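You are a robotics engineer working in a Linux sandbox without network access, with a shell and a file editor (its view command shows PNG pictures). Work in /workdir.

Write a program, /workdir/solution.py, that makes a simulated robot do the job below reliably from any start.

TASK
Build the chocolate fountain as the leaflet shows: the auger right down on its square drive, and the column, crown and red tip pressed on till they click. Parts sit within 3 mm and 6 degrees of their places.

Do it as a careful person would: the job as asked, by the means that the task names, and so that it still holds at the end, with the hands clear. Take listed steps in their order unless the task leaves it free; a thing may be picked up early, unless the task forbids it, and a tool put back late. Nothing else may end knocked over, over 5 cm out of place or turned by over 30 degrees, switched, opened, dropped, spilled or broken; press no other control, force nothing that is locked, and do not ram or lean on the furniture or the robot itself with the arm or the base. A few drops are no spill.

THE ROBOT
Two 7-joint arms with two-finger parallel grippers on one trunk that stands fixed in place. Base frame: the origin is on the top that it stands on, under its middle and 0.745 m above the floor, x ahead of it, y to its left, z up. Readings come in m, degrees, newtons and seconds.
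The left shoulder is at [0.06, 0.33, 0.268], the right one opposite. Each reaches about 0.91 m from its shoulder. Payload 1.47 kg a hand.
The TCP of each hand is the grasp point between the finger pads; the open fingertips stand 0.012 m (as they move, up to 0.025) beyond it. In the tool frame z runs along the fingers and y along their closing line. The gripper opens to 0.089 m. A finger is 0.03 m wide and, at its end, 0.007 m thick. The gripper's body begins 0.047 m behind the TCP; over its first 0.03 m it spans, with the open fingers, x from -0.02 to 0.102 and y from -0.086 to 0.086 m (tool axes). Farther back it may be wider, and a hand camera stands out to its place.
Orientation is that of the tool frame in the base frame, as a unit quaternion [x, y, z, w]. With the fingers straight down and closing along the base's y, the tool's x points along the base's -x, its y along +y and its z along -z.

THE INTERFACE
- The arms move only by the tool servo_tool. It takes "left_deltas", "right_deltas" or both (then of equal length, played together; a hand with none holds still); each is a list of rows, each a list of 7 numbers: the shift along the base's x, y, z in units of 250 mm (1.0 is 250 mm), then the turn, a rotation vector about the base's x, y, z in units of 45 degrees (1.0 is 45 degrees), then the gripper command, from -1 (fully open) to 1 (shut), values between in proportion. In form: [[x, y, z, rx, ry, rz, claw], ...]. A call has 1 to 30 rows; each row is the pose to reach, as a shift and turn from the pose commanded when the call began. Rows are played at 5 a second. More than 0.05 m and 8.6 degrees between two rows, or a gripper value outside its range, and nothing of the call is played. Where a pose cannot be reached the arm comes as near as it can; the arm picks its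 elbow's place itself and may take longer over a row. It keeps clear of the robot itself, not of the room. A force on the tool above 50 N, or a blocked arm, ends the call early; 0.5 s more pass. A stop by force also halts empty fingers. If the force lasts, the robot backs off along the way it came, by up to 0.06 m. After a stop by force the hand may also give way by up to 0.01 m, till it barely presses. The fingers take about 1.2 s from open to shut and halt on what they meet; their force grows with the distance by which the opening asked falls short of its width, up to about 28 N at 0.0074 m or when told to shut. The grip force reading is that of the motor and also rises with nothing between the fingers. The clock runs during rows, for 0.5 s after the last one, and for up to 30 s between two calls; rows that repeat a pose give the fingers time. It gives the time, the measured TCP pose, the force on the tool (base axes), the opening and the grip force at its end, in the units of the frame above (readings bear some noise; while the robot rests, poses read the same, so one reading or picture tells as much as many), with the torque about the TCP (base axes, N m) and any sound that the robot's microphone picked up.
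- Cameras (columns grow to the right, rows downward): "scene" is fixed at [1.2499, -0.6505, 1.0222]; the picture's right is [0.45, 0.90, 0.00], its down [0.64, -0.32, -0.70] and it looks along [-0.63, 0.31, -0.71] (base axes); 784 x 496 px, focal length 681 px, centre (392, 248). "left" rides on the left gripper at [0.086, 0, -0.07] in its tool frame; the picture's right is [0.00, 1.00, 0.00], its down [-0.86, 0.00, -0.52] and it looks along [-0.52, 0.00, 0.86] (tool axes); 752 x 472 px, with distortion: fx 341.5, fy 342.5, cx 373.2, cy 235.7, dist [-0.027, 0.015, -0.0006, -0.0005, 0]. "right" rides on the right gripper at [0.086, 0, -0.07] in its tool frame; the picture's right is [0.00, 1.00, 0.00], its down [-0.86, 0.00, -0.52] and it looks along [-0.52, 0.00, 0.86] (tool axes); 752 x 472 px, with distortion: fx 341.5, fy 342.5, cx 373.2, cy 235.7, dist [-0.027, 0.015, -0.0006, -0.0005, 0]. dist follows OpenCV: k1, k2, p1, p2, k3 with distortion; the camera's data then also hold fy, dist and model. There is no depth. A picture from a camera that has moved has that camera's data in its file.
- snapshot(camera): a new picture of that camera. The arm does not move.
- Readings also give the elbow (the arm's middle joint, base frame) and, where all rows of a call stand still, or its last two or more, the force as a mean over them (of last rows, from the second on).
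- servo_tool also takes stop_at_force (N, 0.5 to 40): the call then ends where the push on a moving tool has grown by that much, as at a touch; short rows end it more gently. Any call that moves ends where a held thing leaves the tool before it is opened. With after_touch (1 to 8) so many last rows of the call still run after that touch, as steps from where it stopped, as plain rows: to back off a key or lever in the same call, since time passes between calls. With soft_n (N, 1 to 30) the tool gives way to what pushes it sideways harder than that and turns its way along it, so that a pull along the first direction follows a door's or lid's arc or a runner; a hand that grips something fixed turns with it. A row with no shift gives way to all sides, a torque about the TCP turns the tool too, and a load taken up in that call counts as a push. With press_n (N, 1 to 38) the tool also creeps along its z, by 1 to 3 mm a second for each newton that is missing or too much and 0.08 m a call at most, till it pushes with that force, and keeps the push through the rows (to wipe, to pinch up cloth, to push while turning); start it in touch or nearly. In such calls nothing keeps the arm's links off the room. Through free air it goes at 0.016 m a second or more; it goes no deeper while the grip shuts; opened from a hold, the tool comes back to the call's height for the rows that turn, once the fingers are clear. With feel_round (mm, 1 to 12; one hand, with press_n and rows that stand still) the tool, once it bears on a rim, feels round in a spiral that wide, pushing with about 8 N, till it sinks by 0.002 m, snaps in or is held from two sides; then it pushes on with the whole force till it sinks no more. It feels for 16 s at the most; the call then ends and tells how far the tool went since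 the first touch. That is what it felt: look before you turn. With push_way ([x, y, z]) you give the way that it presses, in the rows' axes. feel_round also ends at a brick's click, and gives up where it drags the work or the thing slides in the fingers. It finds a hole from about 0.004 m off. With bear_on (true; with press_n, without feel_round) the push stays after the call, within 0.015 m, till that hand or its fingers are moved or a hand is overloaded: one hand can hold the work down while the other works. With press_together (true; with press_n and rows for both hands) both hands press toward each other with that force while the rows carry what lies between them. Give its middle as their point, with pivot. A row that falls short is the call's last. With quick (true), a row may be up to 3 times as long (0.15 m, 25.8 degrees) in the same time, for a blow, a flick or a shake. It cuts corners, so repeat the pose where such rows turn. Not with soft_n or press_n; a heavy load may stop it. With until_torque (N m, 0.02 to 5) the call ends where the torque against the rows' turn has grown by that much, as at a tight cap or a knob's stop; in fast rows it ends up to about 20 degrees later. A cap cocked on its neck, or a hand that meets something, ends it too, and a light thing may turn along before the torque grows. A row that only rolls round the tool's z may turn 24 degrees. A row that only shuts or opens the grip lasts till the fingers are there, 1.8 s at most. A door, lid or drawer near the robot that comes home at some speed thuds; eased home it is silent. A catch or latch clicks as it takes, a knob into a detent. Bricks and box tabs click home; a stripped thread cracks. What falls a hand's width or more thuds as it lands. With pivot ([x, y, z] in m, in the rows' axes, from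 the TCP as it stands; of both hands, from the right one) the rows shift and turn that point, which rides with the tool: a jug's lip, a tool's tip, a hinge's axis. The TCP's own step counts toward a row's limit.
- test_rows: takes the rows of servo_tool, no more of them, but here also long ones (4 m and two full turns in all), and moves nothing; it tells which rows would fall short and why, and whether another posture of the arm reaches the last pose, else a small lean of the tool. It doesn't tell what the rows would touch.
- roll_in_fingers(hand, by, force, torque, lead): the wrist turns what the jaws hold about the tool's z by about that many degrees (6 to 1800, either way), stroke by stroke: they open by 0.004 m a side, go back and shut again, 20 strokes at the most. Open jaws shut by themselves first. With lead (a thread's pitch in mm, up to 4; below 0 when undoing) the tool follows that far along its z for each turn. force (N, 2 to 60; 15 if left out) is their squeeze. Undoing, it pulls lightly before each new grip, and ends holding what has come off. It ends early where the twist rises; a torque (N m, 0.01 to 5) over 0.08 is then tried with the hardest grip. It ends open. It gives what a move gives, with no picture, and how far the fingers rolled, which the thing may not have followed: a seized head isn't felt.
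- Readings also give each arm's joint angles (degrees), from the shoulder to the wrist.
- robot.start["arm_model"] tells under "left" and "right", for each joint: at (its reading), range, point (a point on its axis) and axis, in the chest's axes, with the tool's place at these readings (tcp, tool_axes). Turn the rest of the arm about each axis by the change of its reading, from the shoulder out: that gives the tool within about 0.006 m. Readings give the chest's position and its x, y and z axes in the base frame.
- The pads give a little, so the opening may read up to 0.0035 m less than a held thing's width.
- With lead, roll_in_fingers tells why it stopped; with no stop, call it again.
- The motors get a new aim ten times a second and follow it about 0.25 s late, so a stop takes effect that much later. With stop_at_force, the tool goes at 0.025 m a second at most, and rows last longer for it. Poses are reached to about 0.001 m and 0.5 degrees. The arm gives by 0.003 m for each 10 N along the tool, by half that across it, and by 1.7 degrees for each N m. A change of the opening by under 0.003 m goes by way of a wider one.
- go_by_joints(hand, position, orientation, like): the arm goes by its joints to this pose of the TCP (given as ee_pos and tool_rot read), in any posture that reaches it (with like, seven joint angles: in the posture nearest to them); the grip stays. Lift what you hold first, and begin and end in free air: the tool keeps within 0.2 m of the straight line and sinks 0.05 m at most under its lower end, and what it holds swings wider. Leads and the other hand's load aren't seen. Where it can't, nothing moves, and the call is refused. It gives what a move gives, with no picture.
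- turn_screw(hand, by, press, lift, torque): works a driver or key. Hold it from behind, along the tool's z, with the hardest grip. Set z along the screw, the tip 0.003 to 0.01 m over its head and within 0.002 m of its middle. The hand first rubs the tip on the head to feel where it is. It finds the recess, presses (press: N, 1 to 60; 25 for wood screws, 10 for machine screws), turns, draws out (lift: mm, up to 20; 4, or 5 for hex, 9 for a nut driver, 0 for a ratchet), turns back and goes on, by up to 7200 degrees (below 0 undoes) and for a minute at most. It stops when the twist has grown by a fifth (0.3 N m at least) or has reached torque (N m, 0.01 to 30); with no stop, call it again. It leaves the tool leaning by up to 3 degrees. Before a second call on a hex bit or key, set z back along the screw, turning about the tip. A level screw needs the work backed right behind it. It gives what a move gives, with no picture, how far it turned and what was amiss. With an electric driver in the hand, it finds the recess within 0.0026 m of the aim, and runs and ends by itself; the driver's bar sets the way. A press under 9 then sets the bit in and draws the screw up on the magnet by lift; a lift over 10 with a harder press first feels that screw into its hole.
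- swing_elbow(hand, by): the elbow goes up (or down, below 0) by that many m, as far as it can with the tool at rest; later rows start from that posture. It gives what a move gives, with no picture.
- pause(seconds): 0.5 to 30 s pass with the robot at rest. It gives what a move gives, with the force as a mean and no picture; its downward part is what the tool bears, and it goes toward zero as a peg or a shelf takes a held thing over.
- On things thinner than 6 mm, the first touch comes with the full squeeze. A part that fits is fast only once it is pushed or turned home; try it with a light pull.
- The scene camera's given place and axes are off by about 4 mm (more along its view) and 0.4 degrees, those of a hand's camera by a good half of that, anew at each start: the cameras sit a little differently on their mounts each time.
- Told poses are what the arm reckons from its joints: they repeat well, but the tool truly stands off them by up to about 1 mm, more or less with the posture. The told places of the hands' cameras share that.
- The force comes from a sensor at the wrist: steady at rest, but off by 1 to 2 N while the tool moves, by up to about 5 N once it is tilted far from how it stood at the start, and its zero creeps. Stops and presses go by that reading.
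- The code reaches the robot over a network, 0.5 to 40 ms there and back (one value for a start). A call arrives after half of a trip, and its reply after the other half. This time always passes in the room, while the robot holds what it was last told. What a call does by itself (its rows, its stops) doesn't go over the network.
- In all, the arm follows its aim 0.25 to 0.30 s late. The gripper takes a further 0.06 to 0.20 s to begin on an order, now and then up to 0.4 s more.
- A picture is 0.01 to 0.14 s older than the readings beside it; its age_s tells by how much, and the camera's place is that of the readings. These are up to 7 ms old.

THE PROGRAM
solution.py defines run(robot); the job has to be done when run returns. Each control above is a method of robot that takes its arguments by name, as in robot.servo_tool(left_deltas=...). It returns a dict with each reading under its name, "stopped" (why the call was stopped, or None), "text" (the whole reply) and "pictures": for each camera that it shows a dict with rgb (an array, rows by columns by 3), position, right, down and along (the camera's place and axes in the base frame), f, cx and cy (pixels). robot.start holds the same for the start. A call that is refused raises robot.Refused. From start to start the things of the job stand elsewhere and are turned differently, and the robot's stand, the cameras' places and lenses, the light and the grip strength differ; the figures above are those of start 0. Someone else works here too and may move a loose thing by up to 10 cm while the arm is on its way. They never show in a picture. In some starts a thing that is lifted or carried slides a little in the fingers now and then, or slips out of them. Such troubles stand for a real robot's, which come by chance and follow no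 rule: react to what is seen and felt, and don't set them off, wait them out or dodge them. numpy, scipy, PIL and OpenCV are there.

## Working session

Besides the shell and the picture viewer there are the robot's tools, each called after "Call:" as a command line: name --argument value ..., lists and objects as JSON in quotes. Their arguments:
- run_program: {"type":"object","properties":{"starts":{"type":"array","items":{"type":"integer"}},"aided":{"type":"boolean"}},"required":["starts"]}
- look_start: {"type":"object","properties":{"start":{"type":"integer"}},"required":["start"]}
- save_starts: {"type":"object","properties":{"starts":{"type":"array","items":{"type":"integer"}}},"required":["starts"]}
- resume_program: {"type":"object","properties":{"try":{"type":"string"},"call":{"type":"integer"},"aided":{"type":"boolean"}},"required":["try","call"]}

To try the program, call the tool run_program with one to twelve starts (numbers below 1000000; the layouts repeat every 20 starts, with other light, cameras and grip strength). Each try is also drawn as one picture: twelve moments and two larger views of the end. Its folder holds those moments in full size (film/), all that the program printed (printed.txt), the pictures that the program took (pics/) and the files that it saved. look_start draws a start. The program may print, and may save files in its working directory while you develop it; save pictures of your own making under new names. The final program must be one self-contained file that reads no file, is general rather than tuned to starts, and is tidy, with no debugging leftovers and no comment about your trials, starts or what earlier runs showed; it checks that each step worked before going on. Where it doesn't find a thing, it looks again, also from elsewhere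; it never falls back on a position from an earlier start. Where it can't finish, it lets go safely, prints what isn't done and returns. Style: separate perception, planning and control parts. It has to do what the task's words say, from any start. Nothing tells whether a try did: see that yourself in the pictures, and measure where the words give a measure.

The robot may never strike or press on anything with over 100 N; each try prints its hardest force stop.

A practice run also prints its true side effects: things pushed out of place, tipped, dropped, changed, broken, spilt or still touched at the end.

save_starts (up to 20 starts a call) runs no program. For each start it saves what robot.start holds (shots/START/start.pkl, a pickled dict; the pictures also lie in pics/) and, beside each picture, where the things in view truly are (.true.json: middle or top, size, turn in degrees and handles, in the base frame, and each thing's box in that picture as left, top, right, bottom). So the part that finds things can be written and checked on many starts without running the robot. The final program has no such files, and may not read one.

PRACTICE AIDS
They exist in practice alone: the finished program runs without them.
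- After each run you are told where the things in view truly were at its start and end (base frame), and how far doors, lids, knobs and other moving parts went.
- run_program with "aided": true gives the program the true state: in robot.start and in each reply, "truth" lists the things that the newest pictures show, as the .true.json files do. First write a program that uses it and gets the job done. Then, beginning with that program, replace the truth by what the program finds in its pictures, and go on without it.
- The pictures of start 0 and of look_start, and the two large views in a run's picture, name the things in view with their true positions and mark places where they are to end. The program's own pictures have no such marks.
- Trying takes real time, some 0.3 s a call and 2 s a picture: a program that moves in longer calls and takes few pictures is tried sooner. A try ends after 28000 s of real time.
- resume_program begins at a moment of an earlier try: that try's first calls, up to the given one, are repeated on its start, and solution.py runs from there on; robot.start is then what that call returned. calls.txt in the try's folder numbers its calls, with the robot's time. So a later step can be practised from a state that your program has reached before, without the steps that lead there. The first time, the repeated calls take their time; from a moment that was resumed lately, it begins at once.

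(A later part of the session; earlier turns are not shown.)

```bash
cd /workdir && cat src/c_planning.py
```

```text
# ======================================================================================================
# Planning
# ======================================================================================================

@dataclass(frozen=True)
class Hold:
    """How a kind of part is gripped.

    width: between the fingers; gap: what they open beyond that; height: of the pads' lowest corner over the foot;
    pitches: leans of the hand with which the part can be put on the fountain, the best first.
    """
    width: float
    gap: float
    height: float
    pitches: tuple


RING_PITCHES = (42, 45)
HOLDS = {COLUMN: Hold(30 * MM, 20 * MM, 138 * MM, (10, 0, 18, -10)),
         AUGER: Hold(12 * MM, 26 * MM, 149 * MM, (10, 0, 20, 30)),
         SPACER: Hold(42 * MM, 20 * MM, 4 * MM, RING_PITCHES),
         LARGE_TIER: Hold(42 * MM, 20 * MM, 16 * MM, RING_PITCHES),
         MEDIUM_TIER: Hold(42 * MM, 20 * MM, 16 * MM, RING_PITCHES),
         SMALL_TIER: Hold(42 * MM, 20 * MM, 16 * MM, RING_PITCHES),
         CROWN: Hold(56 * MM, 20 * MM, 6 * MM, (0, 15, -15, 30)),
         TIP: Hold(18 * MM, 20 * MM, 6.5 * MM, (0, 15, -15, 30))}
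LET_GO = 10 * MM
ANY_PITCH = (0, 15, -15, 30, -30, 42, -42, 52, -52, 62)


@dataclass(frozen=True)
class Step:
    """A step of the leaflet: the part, and how high above the bowl's foot its own foot sits and first meets."""
    shape: Shape
    seat: float
    entry: float
    clicks: bool = False


STEPS = [Step(COLUMN, 54 * MM, 74 * MM, clicks=True), Step(AUGER, 54 * MM, 216 * MM),
         Step(SPACER, 74 * MM, 216 * MM), Step(LARGE_TIER, 92 * MM, 216 * MM),
         Step(SPACER, 118 * MM, 216 * MM), Step(MEDIUM_TIER, 136 * MM, 216 * MM),
         Step(SPACER, 162 * MM, 216 * MM), Step(SMALL_TIER, 180 * MM, 216 * MM),
         Step(CROWN, 208 * MM, 216 * MM, clicks=True), Step(TIP, 222 * MM, 232 * MM, clicks=True)]

SHOULDER = np.array([0.06, -0.33, 0.268])
HOME = Pose(np.array([0.33, -0.36, 0.38]), attitude(100, 0))
TURNING_PLACES = [(0.36, -0.36), (0.36, -0.15), (0.62, -0.40)]
PARKED = np.array([0.27, 0.26, 0.42])
POSTS = [(SHOULDER[:2], 0.075, 0.2), ((0.05, 0.0), 0.06, 0.9), (PARKED[:2], 0.14, 0.9)]


def posture(poses):
    """For each pose: the joint angles, elbow and wrist of the arm with its elbow up, and how much reach is left."""
    upper, fore, upper_bend, fore_bend = 0.2977, 0.3512, 10.16, 12.75
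    at, axes = np.array([pose.at for pose in poses]), np.array([pose.axes for pose in poses])
    x, z = axes[..., 0], axes[..., 2]
    forearm = unit((at - SHOULDER) * [1, 1, 0])
    for _ in range(8):
        offset = unit(forearm - z * (forearm * z).sum(1, keepdims=True))
        wrist = at - 0.247 * z - 0.076 * offset
        line = wrist - SHOULDER
        out, span = unit(line * [1, 1, 0]), np.linalg.norm(line, axis=1)
        slope = np.arcsin(line[:, 2] / span)
        at_shoulder, at_wrist = (np.arccos(np.clip((a * a + span ** 2 - b * b) / (2 * a * span), -1, 1))
                                 for a, b in ((upper, fore), (fore, upper)))
        fore_slope = slope - at_wrist - np.radians(fore_bend)
        forearm = out * np.cos(fore_slope)[:, None] + UP * np.sin(fore_slope)[:, None]
    elbow = SHOULDER + upper * (out * np.cos(slope + at_shoulder)[:, None] + UP * np.sin(slope + at_shoulder)[:, None])

    def signed(a, b, about):
        return np.degrees(np.arctan2((np.cross(a, b) * about).sum(1), (a * b).sum(1)))

    lift = 90 - np.degrees(slope + at_shoulder) - upper_bend
    joints = np.c_[heading_of(out), lift, 0 * lift, 90 - lift - np.degrees(fore_slope),
                   signed(np.cross(UP, out), np.cross(forearm, z), forearm),
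                   np.degrees(np.arccos((forearm * z).sum(1).clip(-1, 1))), signed(offset, x, z)]
    return joints, elbow, wrist, np.minimum(0.643 - span, np.linalg.norm(line[:, :2], axis=1) - 0.10)


def ease(joints, reach):
    """How far postures are from the arm's limits, in degrees (3 mm of reach count as one)."""
    low, high = np.array([-150, -105, -1, 0, -150, 14, -162]), np.array([120, 105, 1, 175, 150, 160, 162])
    return np.minimum(np.delete(np.minimum(joints - low, high - joints), 2, 1).min(1), reach / (3 * MM))


def along_outline(corners, spacing):
    """Points round a closed outline."""
    corners = np.array(corners, float)
    return np.vstack([np.linspace(a, b, int(length(b - a) / spacing) + 1, endpoint=False)
                      for a, b in zip(corners, np.roll(corners, -1, 0))])


@lru_cache(maxsize=None)
def hand_points(opening, spacing):
    """Points on the fingers, the gripper's body and the camera, in the tool's frame."""
    bodies = [(corners[::2], corners[1] - corners[0]) for corners in finger_links(opening)]
    for outline, half in (([(-20, -47), (20, -47), (32, -80), (35, -125), (-35, -125), (-32, -80)], 50),
                          ([(-32, -80), (-56, -80), (-56, -117), (-32, -117)], 18),
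                          ([(76, -76), (96, -64), (106, -83), (86, -95), (35, -120), (35, -100)], 45)):
        bodies.append(([(x * MM, -half * MM, z * MM) for x, z in outline], np.array([0, 2 * half * MM, 0])))
    return np.vstack([along_outline(outline, spacing) + share * depth for outline, depth in bodies
                      for share in np.linspace(0, 1, int(length(depth) / spacing) + 2)])


def skin_points(thing, spacing=12 * MM):
    """Points on a thing's outside."""
    angles, axes = np.linspace(0, 2 * np.pi, 16, endpoint=False), np.array([*across(thing.axis), thing.axis])
    return thing.foot + np.array([(r * np.cos(a), r * np.sin(a), z) for a in angles
                                  for r, z in along_outline(thing.shape.section, spacing)]) @ axes


FAR = 0.10


@lru_cache(maxsize=None)
def distance_table(shape):
    """Distances from the shape by radius and height, in steps of half a millimetre. The auger's flight counts."""
    section = np.array([(0, 0), (11.5, 0), (11.5, 147), (6, 147), (6, 178), (0, 178)]) * MM if shape is AUGER \
        else shape.section
    solid = np.zeros(np.int32((section.max(0) + [FAR, 2 * FAR]) * 2000), np.uint8)
    cv2.fillPoly(solid, [np.int32(np.round((section + [0, FAR]) * 2000))[:, ::-1]], 1)
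    return cv2.distanceTransform(1 - solid, cv2.DIST_L2, 5) / 2000


def distance_from(things, points):
    """From each point to the nearest of the things, up to FAR."""
    nearest, box = np.full(points.shape[:-1], FAR), (points.reshape(-1, 3).min(0), points.reshape(-1, 3).max(0))
    for thing in things:
        if length(thing.middle - thing.middle.clip(*box)) < np.hypot(thing.shape.radius, thing.shape.height / 2) + FAR:
            table, local = distance_table(thing.shape), points - thing.foot
            z = local @ thing.axis
            r = np.sqrt(np.maximum(np.einsum('...i,...i', local, local) - z ** 2, 0))
            nearest = np.minimum(nearest, table[np.minimum(r * 2000 + 0.5, table.shape[0] - 1).astype(int),
                                                np.clip((z + FAR) * 2000 + 0.5, 0, table.shape[1] - 1).astype(int)])
    return nearest


@dataclass(frozen=True)
class World:
    """What is known of the table: the bowl, how many steps are done, and what else stands about."""
    board: Board = Board((0, 0), 0, (0, 0))
    leaflet: Leaflet = Leaflet((9, 9), 0)
    base: Thing = None
    done: int = 0
    loose: tuple = ()
    fixed: tuple = ()

    def seated(self, step):
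        return Thing(step.shape, self.base.point(step.seat), self.base.axis)

    @cached_property
    def fountain(self):
        return [self.base, *map(self.seated, STEPS[:self.done])] if self.base else []

    @property
    def things(self):
        return [*self.fountain, *self.loose, *self.fixed]

    def without(self, thing):
        return replace(self, loose=tuple(other for other in self.loose if other is not thing))

    def with_loose(self, thing):
        return replace(self, loose=(*self.loose, thing))

    def above_ground(self, points):
        beyond, over = self.board.beyond(points)[0], points[..., 2] - Board.HEIGHT
        return np.minimum(np.where(beyond > 0, np.hypot(beyond, np.maximum(over, 0)), over), points[..., 2])

    def distance(self, points, things):
        """From each point to the nearest of these things, the leaflet and the robot's own parts, up to FAR."""
        nearest = self.leaflet.beyond(points)
        for centre, radius, height in POSTS:
            beside = np.linalg.norm(points[..., :2] - centre, axis=-1) - radius
            nearest = np.minimum(nearest, np.maximum(beside, points[..., 2] - height))
        return np.minimum(nearest, distance_from(things, points))

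    def arm_room(self, poses, roll=None):
        """For each pose: the ease of the arm's posture, and the arm's least distance from all things.

        Given the last joint's present angle, the poses count as a way that the arm goes in one piece.
        """
        joints, elbow, wrist, reach = posture(poses)
        if roll is not None:
            joints[:, 6] = np.unwrap(np.r_[roll, joints[:, 6]], period=360)[1:]
        neck, top = (np.array([pose.at - back * pose.axes[:, 2] for pose in poses]) for back in (0.15, 0.26))
        centres = np.concatenate([np.linspace(a, b, n, axis=1) for a, b, n in
                                  ((neck, top, 5), (top, wrist, 3), (wrist, elbow, 12))], 1)
        radii = np.r_[np.full(5, 0.045), np.full(3, 0.055), np.linspace(0.06, 0.07, 12)]
        room = np.minimum(self.distance(centres, self.things), self.above_ground(centres)) - radii
        return ease(joints, reach), room.min(1)


def carried(points, poses):
    return np.array([pose.outward(points) for pose in poses])


def subdivide(poses, step, angle):
    """The poses, with more put between them so that no step or turn is greater than this."""
    fine = [poses[0]]
    for a, b in zip(poses, poses[1:]):
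        swing = Rotation.from_matrix(b.axes @ a.axes.T).as_rotvec()
        count = int(max(length(b.at - a.at) / step, np.degrees(length(swing)) / angle) - 1e-6) + 1
        fine += [Pose(a.at + (b.at - a.at) * k / count, turn(swing * k / count) @ a.axes) for k in range(1, count + 1)]
    return fine


@dataclass(frozen=True)
class Approach:
    """A pose at a thing, the pose from which the hand goes straight there, and the fingers' opening.

    slack: the least room to spare on that way, below 0 where it won't do; merit: from 0 to 2, where there is plenty.
    """
    pose: Pose
    hover: Pose
    opening: float
    slack: float
    merit: float


def approach(world, pose, hover, opening, close_by):
    """Judges the way from hover to pose, on which the hand may pass the things close_by narrowly."""
    poses = subdivide([hover, pose], 0.02, 8)
    comfort, room = (values.min() for values in world.arm_room(poses))
    points = carried(hand_points(round(opening, 3), 9 * MM), poses)
    clear = world.distance(points, [thing for thing in world.things if thing not in close_by]).min()
    narrow = min(distance_from(close_by, points).min(), world.above_ground(points).min())
    slack = min(comfort * 2 * MM, room - 8 * MM, clear - 3.5 * MM, 2 * (narrow - 1.4 * MM))
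    merit = min(clear / 0.02, 1) + 0.6 * min(comfort / 25, 1) + 0.4 * min(room / 0.025, 1)
    return Approach(pose, hover, opening, slack, merit)


def best_first(ways):
    return sorted((way for way in ways if way.slack >= 0), key=lambda way: -way.merit)


def grip_pose(thing, heading, pitch, roll=0.0, higher=0.0, shorter=0.0):
    """The tool's pose for gripping the thing; the angles count as if the thing stood upright."""
    hold, axes, side = HOLDS[thing.shape], attitude(heading, pitch, roll), 1 if pitch >= 0 else -1
    back = 15 * MM * max(1 - abs(pitch) / 50, 0.16) + shorter
    corner = UP * (hold.height + higher) - side * level(heading) * back
    upright = Pose(thing.foot + corner - axes @ [side * 15 * MM, 0, fingertip(hold.width)], axes)
    return upright.turned(turn_onto(UP, thing.axis), thing.foot)


HEADINGS = np.arange(0, 360, 15)


def grips(world, thing, pitches):
    """The ways to grip a loose thing with these pitches, from above or along the fingers, the best first."""
    hold, found = HOLDS[thing.shape], []
    for rank, pitch in enumerate(pitches):
        poses = [grip_pose(thing, heading, pitch) for heading in HEADINGS]
        for pose, comfort, room in zip(poses, *world.arm_room(poses)):
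            for cost, gap, way in ((0, hold.gap, UP), (0.2, hold.gap / 2, UP), (0.3, hold.gap / 2, -pose.axes[:, 2])):
                if comfort < 0 or room < 0:
                    break
                grip = approach(world, pose, pose.shifted(0.06 * way), hold.width + gap, [thing])
                found.append(replace(grip, merit=grip.merit - cost - 0.08 * rank))
                if grip.slack > 6 * MM:
                    break
        found = best_first(found)
        if found and found[0].merit > 1.7:
            break
    return found


def squeezed_grips(world, thing):
    """The roomiest grips, be they shallow or slanted, for a thing that is hemmed in."""
    def grip(values):
        pose, hold = grip_pose(thing, *values), HOLDS[thing.shape]
        return approach(world, pose, pose.shifted(0.06 * UP), hold.width + hold.gap / 2, [thing])

    bounds = ([(0, 360), pitches, (-8, 8), (0, 6 * MM), (0, 5 * MM)] for pitches in ((0, 62), (-62, -1)))
    return best_first(grip(differential_evolution(lambda values: -grip(values).slack, bound, maxiter=30, popsize=8,
                                                  tol=0, seed=0, polish=False).x) for bound in bounds)


def any_grips(world, thing):
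    return grips(world, thing, ANY_PITCH) or squeezed_grips(world, thing)


def pitch_of(held):
    """The hand's pitch at which the held thing stands upright."""
    return np.degrees(np.arctan2(-held.axis[0], -held.axis[2]))


def bring(held, goal, axes):
    """The tool's pose, as near these axes as may be, that brings a held thing (in the tool's frame) to the goal."""
    axes = turn_onto(axes @ held.axis, goal.axis) @ axes
    return Pose(goal.foot - axes @ held.foot, axes)


def placings(world, held, goal, rise, headings=HEADINGS, close_by=()):
    """The ways to lower a held thing to the goal from this much higher and to let go there, the best first."""
    poses = [bring(held, goal, attitude(heading, pitch_of(held))) for heading in headings]
    return best_first(approach(world, pose, pose.shifted(rise * UP), HOLDS[held.shape].width + LET_GO, close_by)
                      for pose, comfort in zip(poses, world.arm_room(poses)[0]) if comfort >= 0)


def release_height(world, held):
    """How high above the bowl's foot the held part is let go: at its seat, unless the fingers can't go so low."""
    step = STEPS[world.done]
    if step.shape is not AUGER:
        return step.seat
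    pads = np.vstack(finger_links(HOLDS[AUGER].width)[:2])
    return max(step.seat, step.entry + 3 * MM - ((pads - held.foot) @ held.axis).min())


def fittings(world, held, headings=HEADINGS):
    """The ways to put the held part on the fountain, from just above all that stands there."""
    pitches, leeway = HOLDS[held.shape].pitches, 50 if held.shape is AUGER else 8
    if held.shape is not STEPS[world.done].shape or not min(pitches) - leeway < pitch_of(held) < max(pitches) + leeway:
        return []
    top = max(thing.foot[2] + thing.shape.height for thing in world.fountain)
    goal = Thing(held.shape, world.base.point(release_height(world, held)), world.base.axis)
    return placings(world, held, goal, top + 14 * MM - goal.foot[2], headings, world.fountain[1:])


def touches(world, opening, height):
    """The ways to bring upright fingertips down to this height on the fountain's axis."""
    poses = [Pose(world.base.point(height + fingertip(opening)), attitude(heading, 0)) for heading in HEADINGS]
    judged = [approach(world, pose.shifted(0.012 * UP), pose.shifted(0.03 * UP), opening, world.fountain) for pose in poses]
    return best_first(replace(way, pose=pose) for way, pose in zip(judged, poses))


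def world_at(world, thing):
    """The world as it will be when this loose part's turn comes, at the latest."""
    turn_of = {step.shape: number for number, step in enumerate(STEPS)}
    later = [other for other in world.loose if turn_of[other.shape] > turn_of[thing.shape]]
    return replace(world, done=max(turn_of[thing.shape], world.done), loose=(thing, *later))


def barred_later(world):
    """A loose part that is easier to grip now than it will be with the column in the way, and its grips."""
    for thing in world.loose:
        if thing.shape not in (COLUMN, AUGER):
            later = max((grip.merit for grip in grips(world_at(world, thing), thing, ANY_PITCH)), default=0)
            options = any_grips(world, thing) if later < 1 else []
            if options and options[0].merit > later + 0.2:
                return thing, options
    return None, []


def next_pick(world):
    """The loose part for the next step and its grips. Failing good ones for putting it on, any will do to move it."""
    shape = STEPS[world.done].shape
    parts = [thing for thing in world.loose if thing.shape is shape]
    offers = [(thing, grips(world, thing, HOLDS[shape].pitches), 0.5) for thing in parts]
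    if not any(options and options[0].merit > 1 for _, options, _ in offers):
        offers += [(thing, grips(world, thing, ANY_PITCH), 0) for thing in parts]
    if not any(options for _, options, _ in offers):
        offers += [(thing, squeezed_grips(world, thing), 0) for thing in parts]
    return max((offer for offer in offers if offer[1]), key=lambda offer: offer[1][0].merit + offer[2],
               default=(None, []))[:2]


def as_let_go(held):
    """Where the held part will stand, in the tool's frame, if it is let go as upright and as low as the hand allows.

    None if it might topple from there.
    """
    shape, skin, hand = held.shape, skin_points(held), hand_points(HOLDS[held.shape].width, 9 * MM)
    topples_at, offers = np.degrees(np.arctan2(shape.foot_radius, shape.height / 2)), []
    for lean in np.arange(0, topples_at, 2):
        up = turn([0, -np.copysign(np.radians(lean), pitch_of(held)), 0]) @ held.axis
        lowest = (skin @ up).min()
        floor = min(lowest, (hand @ up).min() - 3 * MM, -0.26 * up[2] - 0.07)
        risk = lean / topples_at + (lowest - floor) / (15 * MM)
        offers.append((risk, Thing(shape, held.middle - up * (held.middle @ up - floor), up)))
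    risk, standing = min(offers, key=lambda offer: offer[0])
    return standing if risk < 0.95 else None


def free_spots(world, held, near):
    """Ways to stand the held part on the board where it can be gripped well when its turn comes, the best first."""
    shape, places = held.shape, ground_grid(*WORKSPACE, 0.025).reshape(-1, 3) + UP * Board.HEIGHT
    if shape is AUGER:
        return [way for cup in world.fixed if cup.shape is CUP
                for way in placings(world, held, Thing(AUGER, cup.foot), CUP.height + 12 * MM)]
    places = places[world.board.beyond(places)[0] < -shape.foot_radius - 0.012]
    gap = np.min([np.linalg.norm((places - thing.middle)[:, :2], axis=1) - thing.shape.radius
                  for thing in world.things], 0) - shape.radius
    marks = np.where(gap > 0.008, gap.clip(0, 0.05) - 0.04 * np.linalg.norm(places - near, axis=1), -np.inf)
    found = []
    for k in peaks(marks, places, 0.03, 40):
        thing = Thing(shape, places[k])
        ways = placings(world, held, thing, 0.04)[:3]
        again = grips(world_at(world, thing), thing, HOLDS[shape].pitches) if ways else []
        found += [replace(way, merit=way.merit + (again[0].merit if again else -1)) for way in ways]
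        if any(way.merit > 3.5 for way in found):
            break
    return best_first(found)


def glide(stances, step=0.02, angle=8):
    """Poses along (x, y, z, heading, pitch, roll) waypoints, no more than this step and angle apart."""
    fine = [stances[0]]
    for a, b in zip(stances, stances[1:]):
        count = int(np.ceil(max(length(b[:3] - a[:3]) / step, length(b[3:] - a[3:]) / angle) - 0.01))
        fine += list(np.linspace(a, b, count + 1)[1:])
    fine = np.array(fine)
    axes = Rotation.from_euler('ZYX', fine[:, 3:] * [1, -1, 1], degrees=True).as_matrix() @ FINGERS_DOWN
    return [Pose(stance[:3], frame) for stance, frame in zip(fine, axes)]


def passable(world, poses, roll, points, margin):
    """Whether the arm can go along the poses with these points clear by the margin; near the ends less will do."""
    comfort, room = world.arm_room(poses, roll)
    if comfort.min() < min(comfort[0], comfort[-1], 0) - 3 or comfort[-1] < -3:
        return False
    swept = carried(points, poses)
    clear = np.minimum(world.distance(swept, world.things), world.above_ground(swept)).min(1)
    gone = np.r_[0, np.cumsum(np.linalg.norm(np.diff(swept, axis=0), axis=2).max(1))]
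    for needed, values in ((margin, clear), (0.6 * margin, room)):
        near_ends = np.minimum(values[0] + 0.1 * (gone - 0.06).clip(0), values[-1] + 0.1 * (gone[-1] - gone - 0.06).clip(0))
        if (values < np.minimum(needed, near_ends - 3 * MM)).any():
            return False
    return True


def effort(stances):
    """About how many rows the way along these waypoints takes."""
    steps = np.diff(stances, axis=0)
    return (np.maximum(np.linalg.norm(steps[:, :3], axis=1) / 0.02, np.linalg.norm(steps[:, 3:], axis=1) / 7) + 2).sum()


def route(world, start, goal, roll, points, margin):
    """Poses along a short clear way to the goal: a plain one, or else one with its corners moved. None if there is none."""
    a, b = (np.r_[pose.at, attitude_angles(pose.axes)] for pose in (start, goal))
    swing, low = (b[3] - a[3] + 180) % 360 - 180, max(a[2], b[2])
    options = []
    for turning in (swing, swing - np.copysign(360, swing)):
        b = np.r_[b[:3], a[3] + turning, b[4:]]
        for z in np.arange(low, max(low, 0.42) + 0.04, 0.04):
            up, down = (np.r_[end[:2], z, end[3:]] for end in (a, b))
            options += [[a, up, down, b], [a, (up + b) / 2 + np.r_[0, 0, z - b[2], 0, 0, 0] / 2, b]]
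            for place in TURNING_PLACES:
                first, second = (np.r_[place, z, end[3:]] for end in (a, b))
                options += [[a, up, (first + second) / 2, down, b], [a, up, first, second, down, b],
                            [a, first, second, b]]
    options, random = sorted(options, key=effort), np.random.default_rng(0)
    options += [[a, *(stances[1:-1] + random.normal(size=(len(stances) - 2, 6)) * [0.05, 0.05, 0.01, 20, 10, 0]), stances[-1]]
                for stances in options for _ in range(2)]
    for stances in options:
        if passable(world, glide(stances), roll, points, margin):
            return [pose for p, q in zip(stances, stances[1:]) if length(p - q) > 1e-4 for pose in glide([p, q], 0.04)]
    return None


def camera_at(place, heading, pitch):
    axes = attitude(heading, pitch)
    return Pose(np.array(place) - axes @ CAMERA, axes)


ROUNDS_OF_LOOKS = [
    [camera_at((0.64, -0.13, 0.40), 180, -12), camera_at((0.70, -0.42, 0.38), 100, -8),
     camera_at((0.50, -0.43, 0.33), 90, 22), camera_at((0.26, -0.36, 0.40), 70, 0),
     camera_at((0.36, -0.12, 0.40), 100, -28)],
    [camera_at((0.36, -0.16, 0.39), 200, -20), camera_at((0.42, -0.14, 0.36), 270, -10),
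     camera_at((0.68, -0.14, 0.36), 270, -10), camera_at((0.62, -0.30, 0.38), 45, 5),
     camera_at((0.42, -0.34, 0.38), 150, -15)]]
```

```bash
cd /workdir && cat src/d_control.py
```

```text
# ======================================================================================================
# Control
# ======================================================================================================

class Setback(Exception):
    """Something went otherwise than planned, and the table has to be looked over again."""


class Unfinished(Exception):
    """The job can't be finished."""


STIFFNESS = np.array([5000.0, 5000.0, 2000.0])
NUDGES = np.array([(0, 0), (0, 0), (-1.5, 0), (1.5, 0), (0, 1.5), (0, -1.5), (-3, 0), (3, 0)]) * MM


class Arm:
    """One arm: its latest readings, and its moves, which all count from the pose last read."""

    def __init__(self, robot, hand):
        self.robot, self.hand, self.claw, self.clicks = robot, hand, -1.0, 0
        self.note(robot.start)

    def note(self, reply):
        at, quaternion, self.force, self.joints, self.elbow, self.opening = (
            np.array(reply[f'{self.hand}_{name}'])
            for name in ('ee_pos', 'tool_rot', 'force', 'joint angles', 'elbow', 'grip_width'))
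        self.pose, self.stopped = Pose(at, Rotation.from_quat(quaternion).as_matrix()), reply['stopped']
        self.clicks += 'snap' in str(reply.get('heard'))

    def play(self, poses, **options):
        """Goes through the poses, one to a row, and tells whether it came to the end of them."""
        while poses:
            poses = subdivide([self.pose, *poses], 0.047, 8.3)[1:]
            rows = [[*((pose.at - self.pose.at) / 0.25),
                     *(Rotation.from_matrix(pose.axes @ self.pose.axes.T).as_rotvec(degrees=True) / 45), self.claw]
                    for pose in poses[:30]]
            self.note(self.robot.servo_tool(**{f'{self.hand}_deltas': np.array(rows).tolist()}, **options))
            if self.stopped:
                return False
            poses = poses[30:]
        return True

    def move(self, pose, step=0.02):
        """Goes straight to the pose and comes to rest."""
        return self.play([*subdivide([self.pose, pose], step, 6)[1:], pose])

    def feel(self, pose, force, slow_for=0.0):
        """Goes straight toward the pose till something pushes back with this force, creeping over the last part."""
        way = pose.at - self.pose.at
        creep_from = pose.shifted(-unit(way) * min(slow_for, length(way)))
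        poses = subdivide([self.pose, creep_from], 6 * MM, 4)[1:] + subdivide([creep_from, pose], 1.5 * MM, 4)[1:]
        return self.play(poses, stop_at_force=force)

    def set_opening(self, opening):
        self.claw = float(np.clip(1 - 2 * opening / OPEN, -1, 1))
        self.play([self.pose])

    def ease_off(self, free):
        """Gives way till the force is about the one read in free air."""
        for _ in range(2):
            push = self.force - free
            if length(push) > 3.5:
                self.move(self.pose.shifted(0.85 * push / STIFFNESS))

    def raise_elbow(self):
        """Brings the arm back toward the upright plane that the plans count on."""
        if posture([self.pose])[1][0, 2] - self.elbow[2] > 0.012:
            self.note(self.robot.swing_elbow(hand=self.hand, by=0.3))


def park_left_arm(robot):
    """Takes the left hand out of the way, keeping the turn of its wrist."""
    arm, shoulder = Arm(robot, 'left'), SHOULDER * [1, -1, 1]
    swing = heading_of(PARKED - shoulder) - heading_of(arm.pose.at - shoulder)
    arm.play([arm.pose.shifted(0.04 * UP), Pose(PARKED, turn(np.radians(swing) * UP) @ arm.pose.axes)])


class Job:
    """Builds the fountain step by step, looking and feeling before it goes on."""

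    def __init__(self, robot):
        self.robot, self.arm, self.mount, self.world = robot, Arm(robot, 'right'), Mount(), World()
        self.held = None        # the part in the fingers, in the tool's frame
        self.way_out = None     # while the hand is down at something: the pose from which it came
        self.auger_heading = 0.0

    # ---- looking ----

    def look(self):
        picture = self.robot.snapshot(camera='right')['pictures']['right']
        return View(picture, self.arm.pose, float(self.arm.opening), self.mount)

    def survey(self):
        """Looks the table over from several sides, and from further ones while a part is missing."""
        views, found = [], []
        for poses in ROUNDS_OF_LOOKS:
            views += [self.look() for pose in poses if self.travel(pose, OPEN)]
            base = find_base(views, self.mount) if views else None
            if not base or base.support < BASE.proof:
                continue
            if self.world.base is None:
                self.world = World(*find_ground(views, base))
            self.world = replace(self.world, base=settled(base))
            found += find_things(self.missing(found), views, self.world.board, [*self.world.fountain, *found])
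            if set(self.missing(found)) <= {PEG}:
                break
        if self.world.base is None:
            raise Unfinished('the bowl is nowhere to be seen')
        base, *found = calibrate([self.world.base, *found], views, self.mount)
        if self.world.done < 2 and not (self.held and self.held.shape is AUGER):
            found += [auger_in(cup, views, [base, *found]) for cup in found if cup.shape is CUP]
        self.world = replace(self.world, base=base, loose=tuple(thing for thing in found if thing.shape in HOLDS),
                             fixed=self.world.fixed or tuple(thing for thing in found if thing.shape not in HOLDS))

    def missing(self, found):
        """The shapes that should stand about on the table and aren't among these things."""
        shapes = [step.shape for step in STEPS[self.world.done:]] + [CUP, PEG]
        for thing in [*found, *([self.held] if self.held else [])]:
            if thing.shape in shapes:
                shapes.remove(thing.shape)
        return [shape for shape in shapes if shape is not AUGER]

    def sight(self, thing, spread):
        """Looks at a loose thing from near by and notes where it truly is."""
        view, rest = self.look(), self.world.without(thing)
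        seen = locate(resting_belief(thing, spread), [view], rest.things)
        if seen.support < 0.9 * thing.shape.proof:
            raise Setback(f'the {thing.shape.name} is not where it was')
        seen = settled(seen)
        self.world = rest.with_loose(seen)
        return seen

    # ---- moving ----

    def check_grip(self):
        if self.held and self.arm.opening < HOLDS[self.held.shape].width - 5 * MM:
            shape, self.held = self.held.shape, None
            self.arm.set_opening(HOLDS[shape].width + LET_GO)
            raise Setback(f'the {shape.name} is not in the fingers')

    def travel(self, goal, opening, margin=20 * MM):
        """Goes to the goal by a clear way, if there is one, and tells whether it is there."""
        if self.held:
            points = np.vstack([hand_points(HOLDS[self.held.shape].width, 0.02), skin_points(self.held)])
        else:
            points = hand_points(round(max(opening, float(self.arm.opening)), 2), 0.02)
        poses = route(self.world, self.arm.pose, goal, self.arm.joints[6], points, margin)
        if poses is None:
            return False
        if not self.held:
            self.arm.claw = 1 - 2 * opening / OPEN
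        arrived = self.arm.play([*poses, goal])
        self.check_grip()
        if arrived:
            self.arm.raise_elbow()
        return length(self.arm.pose.at - goal.at) < 5 * MM

    def hover(self, ways):
        """Goes to where the best of these ways begins that the hand can get to, with little turning if it may."""
        ways = sorted(ways, key=lambda way: -way.merit - 0.02 * np.trace(way.hover.axes.T @ self.arm.pose.axes))
        for margin in (20 * MM, 6 * MM):
            for way in ways[:6]:
                if self.travel(way.hover, way.opening, margin):
                    self.way_out = way.hover
                    return way
        raise Setback('the hand finds no way there')

    def come_out(self):
        """Goes back up the way it came down; an empty hand also draws back a little."""
        if self.way_out:
            rise = max(self.way_out.at[2] - self.arm.pose.at[2], 0)
            aside = (self.way_out.at - self.arm.pose.at) * [1, 1, 0]
            self.arm.move(self.arm.pose.shifted(rise * UP + aside * (length(aside) > 0.015)))
            self.way_out = None
        self.check_grip()

    def let_go(self):
        thing, self.held = self.held.outward(self.arm.pose), None
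        self.arm.set_opening(HOLDS[thing.shape].width + LET_GO)
        return thing

    # ---- taking and setting down ----

    def take(self, thing, ways):
        """Grips a loose part and lifts it."""
        grip = self.hover(ways)
        planned = thing
        for spread in (5 * MM, 2.5 * MM):
            thing = self.sight(thing, spread)
            if length(thing.middle - planned.middle) > 8 * MM or angle_between(thing.axis, planned.axis) > 8:
                return self.come_out()
            pose = grip.pose.turned(turn_onto(planned.axis, thing.axis), planned.middle).shifted(thing.middle - planned.middle)
            if length(pose.at - self.arm.pose.at) > 0.02:
                self.arm.move(Pose(pose.at + grip.hover.at - grip.pose.at, pose.axes))
            if length(pose.at - self.arm.pose.at) > 1 * MM and not self.arm.feel(pose, 5):
                raise Setback(f'the hand met something on its way to the {thing.shape.name}')
        self.arm.set_opening(0)
        held, self.world = thing.inward(self.arm.pose), self.world.without(thing)
        self.held = centred(held)
        self.auger_heading = attitude_angles(self.arm.pose.axes)[0]
        self.check_grip()
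        if self.arm.opening > HOLDS[thing.shape].width + 5 * MM:
            self.let_go()
            raise Setback(f'the fingers closed on something wider than the {thing.shape.name}')
        self.come_out()

    def set_down(self):
        """Stands the held part on a free spot of the board."""
        standing = as_let_go(self.held)
        way = self.hover(free_spots(self.world, standing, self.arm.pose.at) if standing else [])
        goal = standing.outward(way.pose)
        self.held = find_in_hand(self.held, self.look(), self.world.things)
        pose = bring(as_let_go(self.held) or standing, goal, way.pose.axes)
        self.arm.move(Pose(pose.at + way.hover.at - way.pose.at, pose.axes))
        free = self.arm.force
        self.arm.feel(pose.shifted(-5 * MM * UP), 3, slow_for=9 * MM)
        self.check_grip()
        if self.arm.pose.at[2] > pose.at[2] + 5 * MM:
            raise Setback(f'something stands where the {goal.shape.name} was to be set down')
        self.arm.ease_off(free)
        self.let_go()
        self.world = self.world.with_loose(goal)
        self.come_out()

    # ---- building ----

    def line_up(self, height, nudge):
        """Looks at the held part and the fountain together, and brings the part over its place at this height.

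        The nudge is added to that place, along the camera's heading and across it.
        """
        view, world = self.look(), self.world
        self.held = find_in_hand(self.held, view, world.things)
        others = [self.held.outward(view.tool), *world.loose, *world.fixed]
        (base, *_), sureness = find_fountain(world.fountain, view, others)
        if sureness < 0.25:
            raise Setback('the fountain is not where it was')
        self.world = world = replace(world, base=replace(base, foot=np.r_[base.foot[:2], Board.HEIGHT]))
        place, heading = base.point(height), attitude_angles(view.tool.axes)[0]
        if self.held.shape is TIP:
            auger = world.seated(STEPS[1])
            stub = locate(Belief(auger, (0.5 * MM, 0.5 * MM, 0.3 * MM), 0.4), [view], [*world.fountain[2:], *others])
            place[:2] = stub.point(AUGER.height)[:2]
        place += nudge @ [level(heading), level(heading + 90)]
        self.arm.move(bring(self.held, Thing(self.held.shape, place), self.arm.pose.axes))
        self.check_grip()

    def height_of_held(self):
        return self.held.outward(self.arm.pose).foot[2] - self.world.base.foot[2]

    def lower(self, height, force, free, slow_for=0.0):
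        """Lowers the held part to this height, giving way sideways where it is guided. Tells if it got there."""
        for _ in range(4):
            before = self.height_of_held()
            self.arm.feel(self.arm.pose.shifted((height - before) * UP), force, slow_for)
            self.check_grip()
            sideways = (self.arm.force - free) * [1, 1, 0]
            if length(sideways) > 2:
                self.arm.move(self.arm.pose.shifted(sideways / STIFFNESS))
            if self.height_of_held() < height + 1.5 * MM:
                return True
            if self.height_of_held() > before - 1 * MM:
                break
        return False

    def go_home(self, step):
        """Takes the held part from just above the fountain down to its seat, and tells whether it got there."""
        free, clicks = self.arm.force, self.arm.clicks
        inside = max(step.entry - 10 * MM, step.seat + 4 * MM)
        home = self.lower(inside, 4, free, slow_for=step.entry + 3 * MM - inside)
        if step.clicks:
            for force in (10, 14) if home or self.arm.clicks > clicks else ():
                reach = max(self.height_of_held() - step.seat + 9 * MM, 2 * MM)
                self.arm.feel(self.arm.pose.shifted(-reach * UP), force, slow_for=reach)
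                if self.arm.clicks > clicks:
                    break
            home = self.arm.clicks > clicks
        elif home and step.shape is AUGER:
            self.lower(release_height(self.world, self.held), 4, free)
        elif home:
            home = self.lower(step.seat + 4 * MM, 5, free)
            self.arm.feel(self.arm.pose.shifted(-9 * MM * UP), 3, slow_for=9 * MM)
        self.arm.ease_off(free)
        self.check_grip()
        return home

    def put_on(self, ways):
        """Puts the held part on the fountain, trying round about its place if it meets an edge."""
        step = STEPS[self.world.done]
        self.hover(ways)
        for nudge in NUDGES:
            self.line_up(min(self.height_of_held(), step.entry + 14 * MM), nudge)
            if self.go_home(step):
                self.let_go()
                return self.finish_step()
            self.arm.move(self.arm.pose.shifted((step.entry + 14 * MM - self.height_of_held()) * UP))
            self.check_grip()
        raise Setback(f'the {step.shape.name} does not go on')

    def finish_step(self):
        """Sees to it that the part which has been let go on the fountain is home, and counts the step as done."""
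        step, world = STEPS[self.world.done], self.world
        if step.shape is not AUGER:
            seen = locate(Belief(world.seated(step), (1 * MM, 1 * MM, 3 * MM), 0.5), [self.look()], world.things)
            if seen.support < 0.25 or abs(seen.foot[2] - world.seated(step).foot[2]) > 4 * MM:
                raise Setback(f'the {step.shape.name} does not show in its place')
        self.come_out()
        self.world = replace(world, done=world.done + 1)
        if step.shape is AUGER:
            self.seat_auger()

    def feel_top(self, step, opening):
        """Sets the fingertips on the top of this step's part; tells how much too high it is, and the free force."""
        top = step.seat + step.shape.height
        way = self.hover(touches(self.world, opening, top))
        self.arm.set_opening(opening)
        free = self.arm.force
        if self.arm.feel(way.pose.shifted(-6 * MM * UP), 3, slow_for=20 * MM):
            self.world = replace(self.world, done=self.world.done - 1)
            raise Setback(f'the {step.shape.name} is not on the fountain')
        return self.arm.pose.at[2] - way.pose.at[2], free

    def seat_auger(self):
        """Feels whether the auger is down on its drive; if not, turns it by its stub till it drops."""
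        for twist in (70, -70, 70, None):
            high, _ = self.feel_top(STEPS[1], 0)
            at_top = self.arm.pose
            self.come_out()
            if high < 3 * MM:
                return
            if twist is None:
                raise Unfinished('the auger does not drop onto its drive')
            self.arm.set_opening(24 * MM)
            self.arm.feel(at_top.shifted(-8 * MM * UP), 5)
            self.arm.set_opening(0)
            twist *= np.sign(self.arm.joints[6]) or 1
            self.arm.play([self.arm.pose.turned(turn(np.radians(angle) * UP), self.arm.pose.at)
                           for angle in np.linspace(0, twist, 20)], press_n=4)
            self.arm.set_opening(24 * MM)
            self.arm.move(self.arm.pose.shifted(0.04 * UP))

    # ---- the whole ----

    def act(self):
        """Does the next thing that brings the job forward."""
        if self.held:
            quarters = self.auger_heading + np.arange(4) * 90
            ways = fittings(self.world, self.held, quarters) if self.held.shape is AUGER else []
            ways = ways or fittings(self.world, self.held)
            return self.put_on(ways) if ways else self.set_down()
        thing, ways = barred_later(self.world) if self.world.done == 0 else (None, [])
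        if not ways:
            thing, ways = next_pick(self.world)
        if not ways:
            raise Setback(f'no {STEPS[self.world.done].shape.name} is to be seen within reach')
        self.take(thing, ways)

    def build(self):
        setbacks, stale = 0, True
        for _ in range(120):
            if self.world.done == len(STEPS):
                return
            try:
                if stale:
                    self.come_out()
                    if self.held:
                        self.set_down()
                    self.survey()
                stale = False
                self.act()
            except Setback as setback:
                print(f'Looking again: {setback}.')
                setbacks, stale = setbacks + 1, True
                if setbacks > 3:
                    raise Unfinished(setback)
        raise Unfinished('it takes too many moves')

    def withdraw(self):
        """Sets down whatever is still held and takes the hand clear."""
        for _ in range(3):
            try:
                self.come_out()
                if self.held:
                    self.set_down()
                self.travel(HOME, OPEN)
                return
            except Setback as setback:
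                print(f'While withdrawing: {setback}.')


def run(robot):
    park_left_arm(robot)
    job = Job(robot)
    try:
        job.build()
    except (Unfinished, robot.Refused) as reason:
        left = ', '.join(step.shape.name for step in STEPS[job.world.done:])
        print(f'Not finished: {reason}. Still to be put on: {left or "nothing"}.')
    else:
        print('The fountain is built.')
    job.withdraw()
```

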